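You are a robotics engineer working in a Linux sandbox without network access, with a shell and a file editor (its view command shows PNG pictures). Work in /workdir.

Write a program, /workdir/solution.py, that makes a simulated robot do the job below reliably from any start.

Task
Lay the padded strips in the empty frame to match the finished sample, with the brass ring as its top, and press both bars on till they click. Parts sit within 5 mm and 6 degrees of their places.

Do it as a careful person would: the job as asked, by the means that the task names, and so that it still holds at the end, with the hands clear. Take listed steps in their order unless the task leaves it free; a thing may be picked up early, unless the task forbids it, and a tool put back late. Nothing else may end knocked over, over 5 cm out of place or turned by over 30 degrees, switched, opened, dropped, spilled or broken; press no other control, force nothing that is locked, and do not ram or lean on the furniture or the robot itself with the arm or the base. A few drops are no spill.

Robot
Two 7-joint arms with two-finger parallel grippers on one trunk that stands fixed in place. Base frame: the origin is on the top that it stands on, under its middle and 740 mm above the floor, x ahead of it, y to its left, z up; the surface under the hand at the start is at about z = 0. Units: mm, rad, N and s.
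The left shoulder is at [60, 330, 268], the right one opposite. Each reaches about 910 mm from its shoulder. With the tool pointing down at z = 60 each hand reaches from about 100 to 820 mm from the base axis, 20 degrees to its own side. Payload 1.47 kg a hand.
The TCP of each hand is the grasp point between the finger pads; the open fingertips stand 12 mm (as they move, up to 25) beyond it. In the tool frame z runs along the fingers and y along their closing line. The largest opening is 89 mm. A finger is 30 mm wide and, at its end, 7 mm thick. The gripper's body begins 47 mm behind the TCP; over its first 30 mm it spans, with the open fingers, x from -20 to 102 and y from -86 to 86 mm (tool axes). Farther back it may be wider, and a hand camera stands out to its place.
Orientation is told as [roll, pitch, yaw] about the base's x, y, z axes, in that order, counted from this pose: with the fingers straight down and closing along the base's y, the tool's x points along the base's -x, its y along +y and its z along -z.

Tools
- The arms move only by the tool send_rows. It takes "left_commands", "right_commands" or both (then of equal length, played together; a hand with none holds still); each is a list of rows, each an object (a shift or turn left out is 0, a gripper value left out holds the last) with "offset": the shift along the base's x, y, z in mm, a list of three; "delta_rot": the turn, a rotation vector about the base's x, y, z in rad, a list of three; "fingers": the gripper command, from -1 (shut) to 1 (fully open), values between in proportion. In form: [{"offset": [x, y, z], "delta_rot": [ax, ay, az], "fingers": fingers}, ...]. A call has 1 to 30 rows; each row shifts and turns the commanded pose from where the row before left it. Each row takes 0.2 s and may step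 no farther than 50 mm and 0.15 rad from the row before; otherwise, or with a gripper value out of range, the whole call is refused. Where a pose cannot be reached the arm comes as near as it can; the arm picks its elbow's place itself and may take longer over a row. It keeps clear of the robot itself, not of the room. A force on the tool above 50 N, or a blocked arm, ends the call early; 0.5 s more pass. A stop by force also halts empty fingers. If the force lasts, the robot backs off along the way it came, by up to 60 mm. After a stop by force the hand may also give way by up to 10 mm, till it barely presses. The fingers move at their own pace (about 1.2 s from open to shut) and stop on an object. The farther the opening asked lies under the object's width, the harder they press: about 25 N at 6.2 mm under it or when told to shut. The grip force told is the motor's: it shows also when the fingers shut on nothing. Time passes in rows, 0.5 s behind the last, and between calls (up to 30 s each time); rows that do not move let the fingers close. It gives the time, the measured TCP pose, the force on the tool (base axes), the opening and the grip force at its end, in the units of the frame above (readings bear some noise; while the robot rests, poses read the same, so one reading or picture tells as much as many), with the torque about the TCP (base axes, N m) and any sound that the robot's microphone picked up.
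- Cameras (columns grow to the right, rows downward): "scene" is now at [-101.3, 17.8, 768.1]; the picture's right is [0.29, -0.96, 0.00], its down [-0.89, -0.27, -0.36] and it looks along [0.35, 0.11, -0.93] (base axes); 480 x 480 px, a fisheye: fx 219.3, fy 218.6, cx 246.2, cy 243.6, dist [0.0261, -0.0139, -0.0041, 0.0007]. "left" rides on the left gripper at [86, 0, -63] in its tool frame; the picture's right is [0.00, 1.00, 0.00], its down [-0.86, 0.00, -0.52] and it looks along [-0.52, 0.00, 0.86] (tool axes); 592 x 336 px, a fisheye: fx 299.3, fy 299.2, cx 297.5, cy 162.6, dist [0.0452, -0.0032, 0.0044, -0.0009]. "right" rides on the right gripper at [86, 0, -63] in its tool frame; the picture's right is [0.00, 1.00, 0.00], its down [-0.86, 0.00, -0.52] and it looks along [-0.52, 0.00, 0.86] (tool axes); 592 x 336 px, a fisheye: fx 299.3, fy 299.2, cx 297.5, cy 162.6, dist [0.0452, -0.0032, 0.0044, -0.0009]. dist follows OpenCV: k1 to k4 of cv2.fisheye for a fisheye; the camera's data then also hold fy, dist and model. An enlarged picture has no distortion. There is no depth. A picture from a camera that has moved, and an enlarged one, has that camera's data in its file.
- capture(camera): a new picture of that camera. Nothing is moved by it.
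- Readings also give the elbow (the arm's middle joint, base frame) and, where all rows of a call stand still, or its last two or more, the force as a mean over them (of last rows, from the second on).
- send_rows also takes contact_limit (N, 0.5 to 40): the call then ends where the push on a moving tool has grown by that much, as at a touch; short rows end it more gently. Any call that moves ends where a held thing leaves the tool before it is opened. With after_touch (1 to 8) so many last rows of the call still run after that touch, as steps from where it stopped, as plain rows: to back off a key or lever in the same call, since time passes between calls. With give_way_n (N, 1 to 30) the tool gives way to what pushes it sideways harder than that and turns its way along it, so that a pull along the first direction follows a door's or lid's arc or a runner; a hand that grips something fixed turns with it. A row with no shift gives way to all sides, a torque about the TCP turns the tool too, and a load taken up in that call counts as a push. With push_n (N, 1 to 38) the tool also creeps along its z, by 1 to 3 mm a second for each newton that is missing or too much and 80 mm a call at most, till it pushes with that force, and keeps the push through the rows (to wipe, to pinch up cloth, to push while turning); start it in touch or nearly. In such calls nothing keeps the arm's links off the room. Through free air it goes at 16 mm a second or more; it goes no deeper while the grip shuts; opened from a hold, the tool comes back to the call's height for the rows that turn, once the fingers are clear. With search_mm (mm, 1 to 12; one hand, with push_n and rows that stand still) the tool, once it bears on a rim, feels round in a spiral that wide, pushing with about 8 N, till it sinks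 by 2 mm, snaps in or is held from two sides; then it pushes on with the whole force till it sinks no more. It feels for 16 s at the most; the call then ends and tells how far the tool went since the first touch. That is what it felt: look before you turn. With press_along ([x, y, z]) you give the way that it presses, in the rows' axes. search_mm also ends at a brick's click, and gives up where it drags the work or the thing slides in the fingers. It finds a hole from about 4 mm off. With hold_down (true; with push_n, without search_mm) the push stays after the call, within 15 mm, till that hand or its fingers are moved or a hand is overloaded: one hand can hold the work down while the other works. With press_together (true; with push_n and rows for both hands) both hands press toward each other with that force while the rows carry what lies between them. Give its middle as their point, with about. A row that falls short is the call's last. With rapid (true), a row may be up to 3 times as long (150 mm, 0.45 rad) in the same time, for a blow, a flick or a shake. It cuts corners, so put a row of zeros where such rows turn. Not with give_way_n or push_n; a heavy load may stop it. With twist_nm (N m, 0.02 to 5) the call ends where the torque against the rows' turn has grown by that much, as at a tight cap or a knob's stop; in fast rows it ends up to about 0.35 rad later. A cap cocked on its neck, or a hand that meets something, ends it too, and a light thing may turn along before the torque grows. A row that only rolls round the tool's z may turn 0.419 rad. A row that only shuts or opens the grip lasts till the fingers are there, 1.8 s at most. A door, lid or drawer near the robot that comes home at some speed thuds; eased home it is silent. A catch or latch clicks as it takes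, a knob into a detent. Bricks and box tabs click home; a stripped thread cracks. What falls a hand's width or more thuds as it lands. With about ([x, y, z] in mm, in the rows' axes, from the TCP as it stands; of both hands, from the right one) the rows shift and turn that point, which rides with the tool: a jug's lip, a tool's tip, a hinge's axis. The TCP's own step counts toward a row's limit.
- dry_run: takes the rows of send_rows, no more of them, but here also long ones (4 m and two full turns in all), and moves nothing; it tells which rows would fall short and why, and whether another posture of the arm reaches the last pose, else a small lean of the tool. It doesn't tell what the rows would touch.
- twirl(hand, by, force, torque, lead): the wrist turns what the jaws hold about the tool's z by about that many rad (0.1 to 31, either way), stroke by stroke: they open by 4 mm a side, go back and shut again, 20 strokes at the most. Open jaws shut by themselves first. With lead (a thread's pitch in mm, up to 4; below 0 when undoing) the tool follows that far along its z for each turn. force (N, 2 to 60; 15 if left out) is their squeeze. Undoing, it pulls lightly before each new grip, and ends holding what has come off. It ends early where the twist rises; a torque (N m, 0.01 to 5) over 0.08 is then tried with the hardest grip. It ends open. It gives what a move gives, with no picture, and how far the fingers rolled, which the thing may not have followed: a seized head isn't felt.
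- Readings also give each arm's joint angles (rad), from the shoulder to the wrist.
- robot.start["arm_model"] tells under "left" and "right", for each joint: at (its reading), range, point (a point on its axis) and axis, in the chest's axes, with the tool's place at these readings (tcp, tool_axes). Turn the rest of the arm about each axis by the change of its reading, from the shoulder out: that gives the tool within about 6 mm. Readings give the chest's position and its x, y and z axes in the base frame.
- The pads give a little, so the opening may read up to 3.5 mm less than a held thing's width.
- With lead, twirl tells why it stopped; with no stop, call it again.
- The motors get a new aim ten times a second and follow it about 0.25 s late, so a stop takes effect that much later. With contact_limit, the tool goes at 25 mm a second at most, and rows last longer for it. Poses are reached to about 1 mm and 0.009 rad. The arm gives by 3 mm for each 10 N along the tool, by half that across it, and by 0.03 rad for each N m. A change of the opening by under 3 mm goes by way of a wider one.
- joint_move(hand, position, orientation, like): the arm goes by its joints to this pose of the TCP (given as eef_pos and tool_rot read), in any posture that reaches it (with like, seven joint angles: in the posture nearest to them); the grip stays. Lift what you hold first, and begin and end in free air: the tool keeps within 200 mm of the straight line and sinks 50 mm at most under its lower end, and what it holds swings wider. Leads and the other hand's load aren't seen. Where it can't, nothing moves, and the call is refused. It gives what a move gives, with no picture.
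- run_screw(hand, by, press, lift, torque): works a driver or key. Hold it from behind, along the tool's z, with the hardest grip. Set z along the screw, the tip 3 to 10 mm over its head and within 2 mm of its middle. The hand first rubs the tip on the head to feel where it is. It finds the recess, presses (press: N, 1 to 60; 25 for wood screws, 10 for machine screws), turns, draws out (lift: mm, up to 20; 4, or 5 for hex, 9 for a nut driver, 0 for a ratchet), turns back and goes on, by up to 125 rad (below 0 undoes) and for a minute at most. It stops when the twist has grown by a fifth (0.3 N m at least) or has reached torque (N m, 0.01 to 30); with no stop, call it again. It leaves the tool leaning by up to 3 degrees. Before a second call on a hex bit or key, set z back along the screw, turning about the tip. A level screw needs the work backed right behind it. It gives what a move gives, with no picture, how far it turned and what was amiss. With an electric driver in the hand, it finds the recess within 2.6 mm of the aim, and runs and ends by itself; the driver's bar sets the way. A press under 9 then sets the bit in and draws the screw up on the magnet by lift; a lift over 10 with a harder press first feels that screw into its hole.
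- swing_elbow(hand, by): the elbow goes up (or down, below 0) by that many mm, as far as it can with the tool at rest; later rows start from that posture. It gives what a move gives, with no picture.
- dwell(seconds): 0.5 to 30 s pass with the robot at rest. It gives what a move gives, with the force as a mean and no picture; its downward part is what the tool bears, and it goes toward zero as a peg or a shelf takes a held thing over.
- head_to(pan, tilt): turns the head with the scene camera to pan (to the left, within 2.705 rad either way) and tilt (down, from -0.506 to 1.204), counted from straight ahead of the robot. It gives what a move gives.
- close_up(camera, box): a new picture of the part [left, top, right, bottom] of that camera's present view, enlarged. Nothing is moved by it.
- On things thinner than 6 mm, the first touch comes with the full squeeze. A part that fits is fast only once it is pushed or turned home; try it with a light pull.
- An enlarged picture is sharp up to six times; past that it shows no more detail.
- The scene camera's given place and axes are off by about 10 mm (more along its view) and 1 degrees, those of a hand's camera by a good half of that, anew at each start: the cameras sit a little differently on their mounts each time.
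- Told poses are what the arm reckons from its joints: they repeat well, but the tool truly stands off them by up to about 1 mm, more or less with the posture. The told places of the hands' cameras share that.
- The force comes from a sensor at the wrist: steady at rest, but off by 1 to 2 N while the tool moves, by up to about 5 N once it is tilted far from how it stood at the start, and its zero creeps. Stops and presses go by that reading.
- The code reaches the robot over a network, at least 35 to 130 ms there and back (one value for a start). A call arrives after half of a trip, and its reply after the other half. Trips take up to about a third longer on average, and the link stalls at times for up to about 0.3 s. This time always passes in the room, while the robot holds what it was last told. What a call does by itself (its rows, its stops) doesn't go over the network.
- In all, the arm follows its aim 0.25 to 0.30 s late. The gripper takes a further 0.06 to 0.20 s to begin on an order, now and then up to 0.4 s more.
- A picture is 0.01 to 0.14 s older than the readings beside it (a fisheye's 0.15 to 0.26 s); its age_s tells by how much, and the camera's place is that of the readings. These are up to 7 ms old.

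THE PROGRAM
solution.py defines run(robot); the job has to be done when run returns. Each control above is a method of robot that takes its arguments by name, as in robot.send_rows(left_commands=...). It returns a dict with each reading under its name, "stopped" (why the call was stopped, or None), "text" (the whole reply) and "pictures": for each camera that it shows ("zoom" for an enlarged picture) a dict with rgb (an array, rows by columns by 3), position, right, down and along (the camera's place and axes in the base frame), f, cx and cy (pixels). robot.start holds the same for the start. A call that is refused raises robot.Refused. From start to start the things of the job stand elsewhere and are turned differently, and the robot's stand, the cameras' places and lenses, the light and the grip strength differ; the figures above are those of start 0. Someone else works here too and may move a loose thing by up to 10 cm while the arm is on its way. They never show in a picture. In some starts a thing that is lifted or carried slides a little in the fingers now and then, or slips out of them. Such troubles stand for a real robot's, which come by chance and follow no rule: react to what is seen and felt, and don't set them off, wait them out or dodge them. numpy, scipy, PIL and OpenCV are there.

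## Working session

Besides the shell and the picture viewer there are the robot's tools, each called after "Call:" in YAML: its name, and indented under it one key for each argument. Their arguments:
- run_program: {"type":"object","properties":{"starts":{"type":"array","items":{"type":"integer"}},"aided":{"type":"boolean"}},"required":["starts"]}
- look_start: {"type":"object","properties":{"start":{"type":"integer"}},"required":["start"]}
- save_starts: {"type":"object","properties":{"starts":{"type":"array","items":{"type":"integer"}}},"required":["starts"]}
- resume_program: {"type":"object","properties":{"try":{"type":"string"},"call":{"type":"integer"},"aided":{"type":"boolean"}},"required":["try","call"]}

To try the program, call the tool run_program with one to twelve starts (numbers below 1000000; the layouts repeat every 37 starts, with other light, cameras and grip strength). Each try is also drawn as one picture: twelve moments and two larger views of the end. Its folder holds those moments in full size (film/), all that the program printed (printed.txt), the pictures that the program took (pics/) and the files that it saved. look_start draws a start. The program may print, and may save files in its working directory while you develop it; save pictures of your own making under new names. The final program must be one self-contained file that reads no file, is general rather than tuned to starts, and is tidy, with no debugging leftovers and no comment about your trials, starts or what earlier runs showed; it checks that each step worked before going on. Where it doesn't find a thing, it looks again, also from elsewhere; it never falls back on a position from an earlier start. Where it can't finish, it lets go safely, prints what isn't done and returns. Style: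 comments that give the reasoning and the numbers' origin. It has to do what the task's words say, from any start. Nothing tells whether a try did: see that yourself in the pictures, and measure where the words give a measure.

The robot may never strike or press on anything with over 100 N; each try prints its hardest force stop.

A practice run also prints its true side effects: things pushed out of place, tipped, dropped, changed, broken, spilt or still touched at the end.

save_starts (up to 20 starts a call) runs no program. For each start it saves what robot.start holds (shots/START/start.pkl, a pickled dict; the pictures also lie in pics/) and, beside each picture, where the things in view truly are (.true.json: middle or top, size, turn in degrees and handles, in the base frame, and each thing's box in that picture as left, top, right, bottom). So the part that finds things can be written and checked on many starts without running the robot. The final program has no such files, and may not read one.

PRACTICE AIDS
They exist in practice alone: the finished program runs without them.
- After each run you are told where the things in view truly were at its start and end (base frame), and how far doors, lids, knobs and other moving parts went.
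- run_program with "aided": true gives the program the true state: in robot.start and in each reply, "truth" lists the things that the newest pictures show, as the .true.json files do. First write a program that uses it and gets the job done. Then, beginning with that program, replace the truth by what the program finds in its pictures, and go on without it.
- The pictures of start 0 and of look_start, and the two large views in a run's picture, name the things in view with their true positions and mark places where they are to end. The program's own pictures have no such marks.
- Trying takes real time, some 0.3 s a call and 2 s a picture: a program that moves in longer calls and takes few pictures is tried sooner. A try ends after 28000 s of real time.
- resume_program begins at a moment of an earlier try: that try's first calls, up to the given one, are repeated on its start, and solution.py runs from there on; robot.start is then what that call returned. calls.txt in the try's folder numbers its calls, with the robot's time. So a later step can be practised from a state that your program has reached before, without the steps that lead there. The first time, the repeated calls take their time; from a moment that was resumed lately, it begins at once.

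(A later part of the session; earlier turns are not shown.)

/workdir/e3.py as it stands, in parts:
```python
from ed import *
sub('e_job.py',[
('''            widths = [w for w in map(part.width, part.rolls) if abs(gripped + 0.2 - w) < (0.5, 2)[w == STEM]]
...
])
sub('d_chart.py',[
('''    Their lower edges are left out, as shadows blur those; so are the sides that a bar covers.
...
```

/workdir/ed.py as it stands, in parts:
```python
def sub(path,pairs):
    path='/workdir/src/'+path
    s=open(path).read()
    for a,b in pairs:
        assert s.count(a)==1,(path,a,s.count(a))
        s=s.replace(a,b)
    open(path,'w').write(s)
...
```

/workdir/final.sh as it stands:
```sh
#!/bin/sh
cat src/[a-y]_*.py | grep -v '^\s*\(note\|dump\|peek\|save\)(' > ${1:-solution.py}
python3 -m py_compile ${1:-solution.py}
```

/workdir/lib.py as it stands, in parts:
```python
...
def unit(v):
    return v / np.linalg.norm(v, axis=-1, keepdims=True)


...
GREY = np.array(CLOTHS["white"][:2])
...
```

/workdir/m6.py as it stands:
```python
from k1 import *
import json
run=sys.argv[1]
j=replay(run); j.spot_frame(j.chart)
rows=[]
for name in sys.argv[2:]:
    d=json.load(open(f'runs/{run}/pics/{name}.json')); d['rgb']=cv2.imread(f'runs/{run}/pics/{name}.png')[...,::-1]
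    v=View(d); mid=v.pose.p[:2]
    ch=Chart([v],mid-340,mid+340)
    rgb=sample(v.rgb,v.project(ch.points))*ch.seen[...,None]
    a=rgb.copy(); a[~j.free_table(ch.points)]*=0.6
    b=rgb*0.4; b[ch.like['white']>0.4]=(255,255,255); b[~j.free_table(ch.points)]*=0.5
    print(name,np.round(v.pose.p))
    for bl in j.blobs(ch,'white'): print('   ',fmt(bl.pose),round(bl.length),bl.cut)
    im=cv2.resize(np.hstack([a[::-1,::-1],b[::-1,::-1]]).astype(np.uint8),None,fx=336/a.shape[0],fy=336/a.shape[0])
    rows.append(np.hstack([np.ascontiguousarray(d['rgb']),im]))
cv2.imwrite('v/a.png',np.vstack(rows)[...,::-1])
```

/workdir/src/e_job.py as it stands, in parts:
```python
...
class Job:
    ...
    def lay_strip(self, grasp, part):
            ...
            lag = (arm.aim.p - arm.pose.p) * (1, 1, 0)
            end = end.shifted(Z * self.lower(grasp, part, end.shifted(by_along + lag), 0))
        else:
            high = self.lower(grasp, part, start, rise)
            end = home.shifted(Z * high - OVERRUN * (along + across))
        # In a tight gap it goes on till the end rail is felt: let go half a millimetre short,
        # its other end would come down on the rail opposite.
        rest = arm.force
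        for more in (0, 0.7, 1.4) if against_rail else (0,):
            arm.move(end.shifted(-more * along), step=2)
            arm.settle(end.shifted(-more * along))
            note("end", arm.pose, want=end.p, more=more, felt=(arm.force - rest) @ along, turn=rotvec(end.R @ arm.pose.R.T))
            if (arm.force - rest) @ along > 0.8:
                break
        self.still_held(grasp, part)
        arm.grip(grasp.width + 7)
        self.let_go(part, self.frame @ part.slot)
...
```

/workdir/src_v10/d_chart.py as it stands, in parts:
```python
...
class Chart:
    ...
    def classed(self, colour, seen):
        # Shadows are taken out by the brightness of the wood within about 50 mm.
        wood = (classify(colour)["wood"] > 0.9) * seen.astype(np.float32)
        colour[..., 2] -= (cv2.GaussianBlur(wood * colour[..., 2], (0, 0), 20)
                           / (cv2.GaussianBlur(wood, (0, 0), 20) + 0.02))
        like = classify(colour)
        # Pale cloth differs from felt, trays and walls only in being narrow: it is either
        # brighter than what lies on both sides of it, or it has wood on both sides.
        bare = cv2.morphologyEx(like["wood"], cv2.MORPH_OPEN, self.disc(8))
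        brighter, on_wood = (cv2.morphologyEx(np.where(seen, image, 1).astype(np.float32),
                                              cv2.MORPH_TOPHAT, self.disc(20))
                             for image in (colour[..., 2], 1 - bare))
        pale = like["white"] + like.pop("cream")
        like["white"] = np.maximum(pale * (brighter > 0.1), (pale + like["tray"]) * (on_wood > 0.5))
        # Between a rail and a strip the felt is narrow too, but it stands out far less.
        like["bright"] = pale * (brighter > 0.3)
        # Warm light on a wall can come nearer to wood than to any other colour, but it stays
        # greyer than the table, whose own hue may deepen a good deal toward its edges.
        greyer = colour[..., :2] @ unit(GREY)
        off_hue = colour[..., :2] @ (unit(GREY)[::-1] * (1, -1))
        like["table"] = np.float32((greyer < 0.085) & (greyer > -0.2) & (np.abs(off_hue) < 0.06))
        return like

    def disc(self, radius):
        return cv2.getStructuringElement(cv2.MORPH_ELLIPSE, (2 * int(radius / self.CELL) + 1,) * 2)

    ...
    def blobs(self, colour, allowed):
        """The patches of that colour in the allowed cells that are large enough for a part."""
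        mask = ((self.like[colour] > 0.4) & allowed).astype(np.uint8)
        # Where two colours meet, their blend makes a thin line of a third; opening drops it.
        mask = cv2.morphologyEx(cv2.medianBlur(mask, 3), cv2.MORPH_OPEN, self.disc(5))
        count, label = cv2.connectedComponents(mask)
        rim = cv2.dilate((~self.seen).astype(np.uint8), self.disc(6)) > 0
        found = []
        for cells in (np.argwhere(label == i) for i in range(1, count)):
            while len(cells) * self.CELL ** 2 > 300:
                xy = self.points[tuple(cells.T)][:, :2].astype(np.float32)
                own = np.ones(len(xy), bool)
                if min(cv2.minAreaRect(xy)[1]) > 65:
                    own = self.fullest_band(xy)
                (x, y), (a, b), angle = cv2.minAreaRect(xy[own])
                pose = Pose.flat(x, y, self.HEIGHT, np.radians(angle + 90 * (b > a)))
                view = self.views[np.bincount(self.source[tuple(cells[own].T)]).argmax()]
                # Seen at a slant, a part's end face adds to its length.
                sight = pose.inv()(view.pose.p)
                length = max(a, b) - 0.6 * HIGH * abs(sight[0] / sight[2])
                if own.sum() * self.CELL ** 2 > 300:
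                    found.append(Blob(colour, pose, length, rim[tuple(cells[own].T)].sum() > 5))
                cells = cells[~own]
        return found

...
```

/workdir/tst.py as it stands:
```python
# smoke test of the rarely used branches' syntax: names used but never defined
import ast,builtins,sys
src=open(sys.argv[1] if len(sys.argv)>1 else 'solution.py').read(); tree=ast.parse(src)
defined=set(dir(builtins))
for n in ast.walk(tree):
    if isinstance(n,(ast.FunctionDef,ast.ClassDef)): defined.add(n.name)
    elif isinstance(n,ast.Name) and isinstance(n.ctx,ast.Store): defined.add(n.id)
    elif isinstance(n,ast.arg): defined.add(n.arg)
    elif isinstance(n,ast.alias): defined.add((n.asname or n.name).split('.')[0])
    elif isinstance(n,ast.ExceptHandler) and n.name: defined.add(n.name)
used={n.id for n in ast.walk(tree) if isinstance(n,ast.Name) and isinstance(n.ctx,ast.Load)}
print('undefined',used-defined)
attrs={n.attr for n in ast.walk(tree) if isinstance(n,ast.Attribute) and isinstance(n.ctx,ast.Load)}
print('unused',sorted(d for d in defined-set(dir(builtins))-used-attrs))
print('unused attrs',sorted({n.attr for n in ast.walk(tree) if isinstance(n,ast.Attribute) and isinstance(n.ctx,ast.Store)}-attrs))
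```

View /workdir/v/a.png

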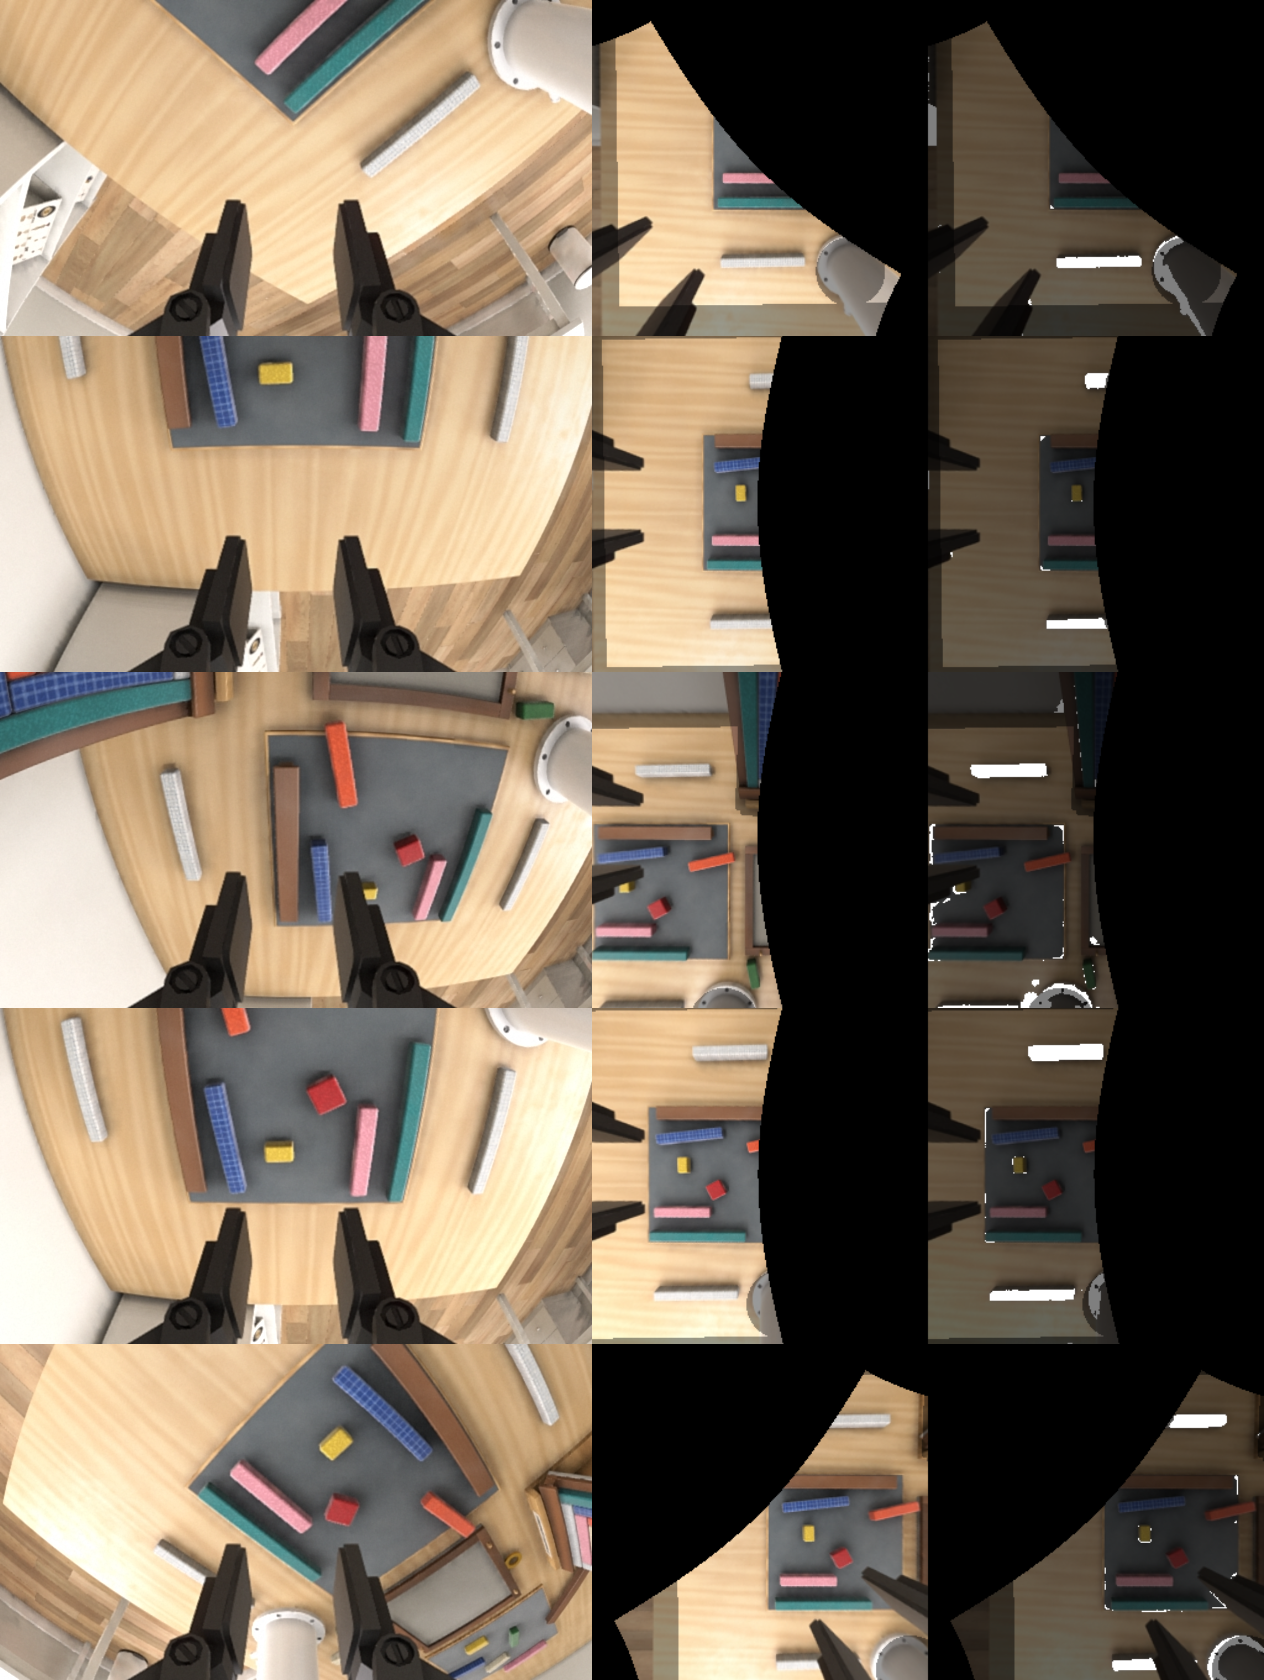

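```bash
cd /workdir && cat > /tmp/e.py <<'E'
from ed import *
sub('d_chart.py',[
("""        # Pale cloth differs from felt, trays and walls only in being narrow: it is either
        # brighter than what lies on both sides of it, or it has wood on both sides.
        bare = cv2.morphologyEx(like["wood"], cv2.MORPH_OPEN, self.disc(8))
        brighter, on_wood = (cv2.morphologyEx(np.where(seen, image, 1).astype(np.float32),
                                              cv2.MORPH_TOPHAT, self.disc(20))
                             for image in (colour[..., 2], 1 - bare))
        pale = like["white"] + like.pop("cream")
        like["white"] = np.maximum(pale * (brighter > 0.1), (pale + like["tray"]) * (on_wood > 0.5))
""","""        # Pale cloth differs from felt, trays and walls only in being narrow: it is brighter than
        # what lies on both sides of it, or it has wood there, or it is greyer than wood in glare.
        bare = cv2.morphologyEx(like["wood"], cv2.MORPH_OPEN, self.disc(8))
        grey = colour[..., :2] @ unit(GREY)
        brighter, on_wood, greyer = (cv2.morphologyEx(np.where(seen, image, 1).astype(np.float32),
                                                      cv2.MORPH_TOPHAT, self.disc(20))
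                                     for image in (colour[..., 2], 1 - bare, grey))
        pale = like["white"] + like.pop("cream")
        like["white"] = np.maximum(pale * ((brighter > 0.1) | (greyer > 0.09)),
                                   (pale + like["tray"]) * (on_wood > 0.5))
"""),
("""        greyer = colour[..., :2] @ unit(GREY)
        off_hue""","""        off_hue"""),
("np.float32((greyer < 0.085) & (greyer > -0.2) &","np.float32((grey < 0.085) & (grey > -0.2) &"),
("rim = cv2.dilate((~self.seen).astype(np.uint8), self.disc(6)) > 0","rim = cv2.dilate((~self.seen).astype(np.uint8), self.disc(8)) > 0"),
])
sub('e_job.py',[("for more in (0, 0.7, 1.4) if against_rail else (0,):","for more in (0, 0.7, 1.4, 2.1) if against_rail else (0,):")])
E
PYTHONPATH=. python3 /tmp/e.py && ./build.sh r1.py && OMP_NUM_THREADS=1 python3 m6.py 048_start247 081_left 112_left 190_left 092_left; ./c.sh 048_start237 60 150 200 | head -60; ./c.sh 048_start245 60 110 200 | head -40
```

```text
081_left [271. 514. 313.]
    <79.0 506.9 16.0|0.000 0.000 1.595> 170 False
112_left [321. 489. 313.]
    <78.2 528.7 16.0|0.000 0.000 1.571> 114 True
    <568.2 487.5 16.0|0.000 0.000 1.571> 42 True
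190_left [321. 374. 313.]
    <78.4 501.4 16.0|0.000 0.000 1.571> 165 False
    <569.5 433.8 16.0|0.000 0.000 1.597> 149 False
092_left [381. 636. 313.]
    <71.1 558.5 16.0|0.000 0.000 1.606> 83 False
    <563.6 427.1 16.0|0.000 0.000 1.571> 105 True
 107 #79 look left z=170.00 slant=0.50 side=0.45 across=0.50
 110 #82 locate white 172 mm ('<154.8 434.4 13.0|0.000 0.000 1.371>', '153.23', '0.75', np.int64(1)) ('<154.7 434.5 13.0|0.000 0.000 1.372>', '153.18', '0.75', np.int64(1))
 110 #82 TROUBLE what was taken for white 172 mm is white piece of 152 mm
 110 #82 look left z=115.00 slant=0.50 side=0.00 across=0.50
 114 #85 locate white 172 mm ('<428.7 506.6 13.0|0.000 0.000 1.564>', '157.45', '0.81', np.int64(1)) ('<344.2 340.5 13.0|0.000 0.000 0.152>', '172.00', '0.80', np.int64(-1)) ('<428.6 506.6 13.0|0.000 
 127 #92    way <356.0 348.3 17.0|-0.000 -0.003 0.159> belief=1.00 odds=1.00 o=0.48
 127 #92    way <351.0 348.9 20.1|1.205 0.004 -2.978> belief=0.50 odds=0.07 o=0.51
 127 #92    way <351.5 347.7 19.6|-1.210 -0.003 0.160> belief=0.50 odds=1.00 o=0.52
 127 #92 fit white 172 mm <356.0 348.3 17.0|-0.000 -0.003 0.159> q=0.54 L=152.76 o=0.48 e=[1 1] truth=None
 127 #92 TROUBLE views of white 172 mm don't agree
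 129 #93 look right z=115.00 slant=0.50 side=-0.45 across=0.50
 133 #96 locate white 172 mm ('<382.8 350.7 13.0|0.000 0.000 0.145>', '105.99', '0.88', np.int64(1)) ('<144.2 365.3 13.0|0.000 0.000 1.564>', '172.00', '0.85', np.int64(-1))
 146 #103    way <153.2 419.9 12.5|-0.274 -0.020 1.380> belief=1.00 odds=1.00 o=0.62
 146 #103    way <153.1 411.7 13.4|1.784 -0.028 1.382> belief=0.50 odds=1.15 o=0.55
 146 #103    way <155.2 423.6 10.0|-1.570 -0.002 1.371> belief=0.50 odds=1.00 o=0.78
 146 #103 fit white 172 mm <153.2 419.9 12.5|-0.274 -0.020 1.380> q=0.58 L=161.90 o=0.62 e=[1 1] truth=None
 146 #103 look left z=250.00 slant=0.50 side=0.45 across=0.63
 150 #106    way <154.6 424.0 11.0|-0.221 -0.005 1.372> belief=1.00 odds=1.00 o=0.82
 150 #106    way <154.3 424.2 10.0|1.572 -0.004 1.376> belief=0.50 odds=0.80 o=0.73
 150 #106    way <155.3 423.8 10.0|-1.570 -0.001 1.372> belief=0.50 odds=1.00 o=0.78
 150 #106 fit white 172 mm <154.6 424.0 11.0|-0.221 -0.005 1.372> q=0.59 L=163.68 o=0.82 e=[1 1] truth=None
 162 #112 grip left <155.0 453.2 36.9|0.238 -0.437 -1.871> want=[154.6 453.5 36.9] width=20.70 direct=False skew=False
 163 #113 set down [350 420 3.5] <376.6 431.0 35.4|0.000 -0.450 -2.749> way=0
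 171 #116 down <376.0 431.5 58.8|0.003 -0.452 -2.747> want=[376.6 431 35.4] force=[0 0.1 0.9]
 171 #116 TROUBLE white 172 mm met something above table
 175 #118 set down [560 480 4.7] <560.0 508.8 35.4|0.000 -0.450 -1.571> way=0
 184 #122 down <560.2 508.8 37.5|0.002 -0.455 -1.571> want=[560 508.8 35.4] force=[-0.2 -0.1 0.7]
 187 #124 look left z=115.00 slant=0.50 side=0.00 across=0.50
 190 #127 locate white 172 mm ('<558.8 480.4 9.0|0.000 0.000 1.548>', '174.04', '0.91', np.int64(1)) ('<416.6 476.8 13.0|0.000 0.000 1.538>', '172.00', '0.60', np.int64(-1)) ('<560.8 480.4 13.0|0.000 
 196 #131    way <560.0 480.3 9.0|0.001 -0.000 1.544> belief=1.00 odds=1.00 o=0.83
 196 #131    way <560.3 480.2 12.9|1.500 -0.030 1.534> belief=0.50 odds=1.00 o=0.56
 196 #131    way <560.6 480.0 11.7|-1.780 -0.009 1.545> belief=0.50 odds=0.06 o=0.75
 196 #131 fit white 172 mm <560.0 480.3 9.0|0.001 -0.000 1.544> q=0.91 L=171.98 o=0.83 e=[1 1] truth=None
 202 #134 grip left <561.0 498.3 39.0|-0.002 -0.003 -1.595> want=[560.6 498.2 38] width=19.70 direct=True skew=False
 211 #142 in hand <-18.0 -0.0 30.1|0.000 0.000 3.142> <-17.9 0.0 30.4|0.001 0.002 -3.130> sure=0.74
 211 #142 frame <351.2 179.8 0.0|0.000 0.000 -1.575>
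 211 #142 lay <265.0 188.0 45.5|-0.001 0.002 -1.563> rise=1.20 tight=False aside=3.50
 211 #143     send_rows ['stopped in row 8 (left hand): held thing left tool; commanded pose is now measured one']
 213 #143 TROUBLE left arm fell short: stopped in row 8 (left hand): held thing left tool; commanded pose is now measured one
 214 #144 look left z=115.00 slant=0.50 side=0.00 across=0.50
 219 #147 locate white 172 mm ('<278.3 179.0 13.0|0.000 0.000 1.574>', '175.85', '0.49', np.int64(1)) ('<289.9 179.6 13.0|0.000 0.000 1.683>', '174.50', '0.74', np.int64(1)) ('<297.3 179.2 33.0|0.000 
  90 #68 look left z=115.00 slant=0.50 side=0.00 across=0.50
  94 #71 locate white 172 mm ('<308.9 680.6 13.0|0.000 0.000 1.608>', '178.03', '0.86', np.int64(1)) ('<308.9 680.6 13.0|0.000 0.000 1.608>', '178.08', '0.86', np.int64(1))
  99 #75    way <306.5 684.2 17.8|-0.048 0.098 1.564> belief=1.00 odds=1.00 o=0.95
  99 #75    way <305.1 684.9 20.0|1.228 -0.103 -1.578> belief=0.50 odds=0.08 o=0.79
  99 #75    way <305.7 685.2 21.1|-1.513 0.095 1.564> belief=0.50 odds=1.00 o=0.78
  99 #75 fit white 172 mm <306.5 684.2 17.8|-0.048 0.098 1.564> q=0.85 L=173.18 o=0.95 e=[1 1] truth=None
 104 #77 TROUBLE fingers didn't get down beside white 172 mm
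 107 #78 look left z=115.00 slant=0.50 side=0.00 across=0.50
 111 #81 locate white 172 mm ('<294.7 672.0 17.8|0.000 0.000 1.627>', '153.94', '0.02', np.int64(1))
 111 #81 look left z=250.00 slant=0.50 side=0.00 across=0.50
 114 #84 locate white 172 mm ('<298.9 659.5 17.8|0.000 0.000 1.647>', '171.83', '0.11', np.int64(1))
 114 #84 TROUBLE white 172 mm isn't where it seemed to be
 129 #93 look left z=115.00 slant=0.50 side=0.00 across=0.50
 133 #96 locate white 172 mm ('<522.7 566.7 13.0|0.000 0.000 1.446>', '152.62', '0.82', np.int64(1)) ('<522.7 566.8 13.0|0.000 0.000 1.445>', '152.80', '0.86', np.int64(1))
 133 #96 look left z=250.00 slant=0.50 side=0.00 across=0.50
 136 #99 locate white 172 mm ('<523.2 567.4 13.0|0.000 0.000 1.449>', '153.19', '0.81', np.int64(1)) ('<523.2 567.6 13.0|0.000 0.000 1.447>', '153.08', '0.86', np.int64(1))
 136 #99 TROUBLE white 172 mm isn't where it seemed to be
```

```bash
cd /workdir && cp -r src src_v11 && ./final.sh && python3 tst.py solution.py && awk 'length>100' solution.py; cp solution.py /tmp/final_049.py; diff /tmp/final_046.py solution.py
```

```text
undefined set()
unused ['_', '__call__', '__init__', '__matmul__', '__str__', 'run']
unused attrs []
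1165,1166c1165,1166
<         # Pale cloth differs from felt, trays and walls only in being narrow: it is either
<         # brighter than what lies on both sides of it, or it has wood on both sides.
---
>         # Pale cloth differs from felt, trays and walls only in being narrow: it is brighter than
>         # what lies on both sides of it, or it has wood there, or it is greyer than wood in glare.
1168,1170c1168,1171
<         brighter, on_wood = (cv2.morphologyEx(np.where(seen, image, 1).astype(np.float32),
<                                               cv2.MORPH_TOPHAT, self.disc(20))
<                              for image in (colour[..., 2], 1 - bare))
---
>         grey = colour[..., :2] @ unit(GREY)
>         brighter, on_wood, greyer = (cv2.morphologyEx(np.where(seen, image, 1).astype(np.float32),
>                                                       cv2.MORPH_TOPHAT, self.disc(20))
>                                      for image in (colour[..., 2], 1 - bare, grey))
1172c1173,1174
<         like["white"] = np.maximum(pale * (brighter > 0.1), (pale + like["tray"]) * (on_wood > 0.5))
---
>         like["white"] = np.maximum(pale * ((brighter > 0.1) | (greyer > 0.09)),
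>                                    (pale + like["tray"]) * (on_wood > 0.5))
1177d1178
<         greyer = colour[..., :2] @ unit(GREY)
1179c1180
<         like["table"] = np.float32((greyer < 0.085) & (greyer > -0.2) & (np.abs(off_hue) < 0.06))
---
>         like["table"] = np.float32((grey < 0.085) & (grey > -0.2) & (np.abs(off_hue) < 0.06))
1198c1199
<         rim = cv2.dilate((~self.seen).astype(np.uint8), self.disc(6)) > 0
---
>         rim = cv2.dilate((~self.seen).astype(np.uint8), self.disc(8)) > 0
1714a1716,1717
>         for place in part.mirages:
>             part.searched[np.linalg.norm(points - place, axis=-1) < 100] = 1
1814a1818,1821
>                 if other.pose and near_any(other.pose.p, part.mirages) and part.doubts < 3:
>                     # They can't both be the other one; a shadow may have cut the first short.
>                     part.mirages = [p for p in part.mirages if not near_any(p, [other.pose.p])]
>                     part.doubts += 1
2359,2360c2366,2373
<         arm.move(end, step=2)
<         arm.settle(end)
---
>         # In a tight gap it goes on till the end rail is felt: let go half a millimetre short,
>         # its other end would come down on the rail opposite.
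>         rest = arm.force
>         for more in (0, 0.7, 1.4, 2.1) if against_rail else (0,):
>             arm.move(end.shifted(-more * along), step=2)
>             arm.settle(end.shifted(-more * along))
>             if (arm.force - rest) @ along > 0.8:
>                 break
```

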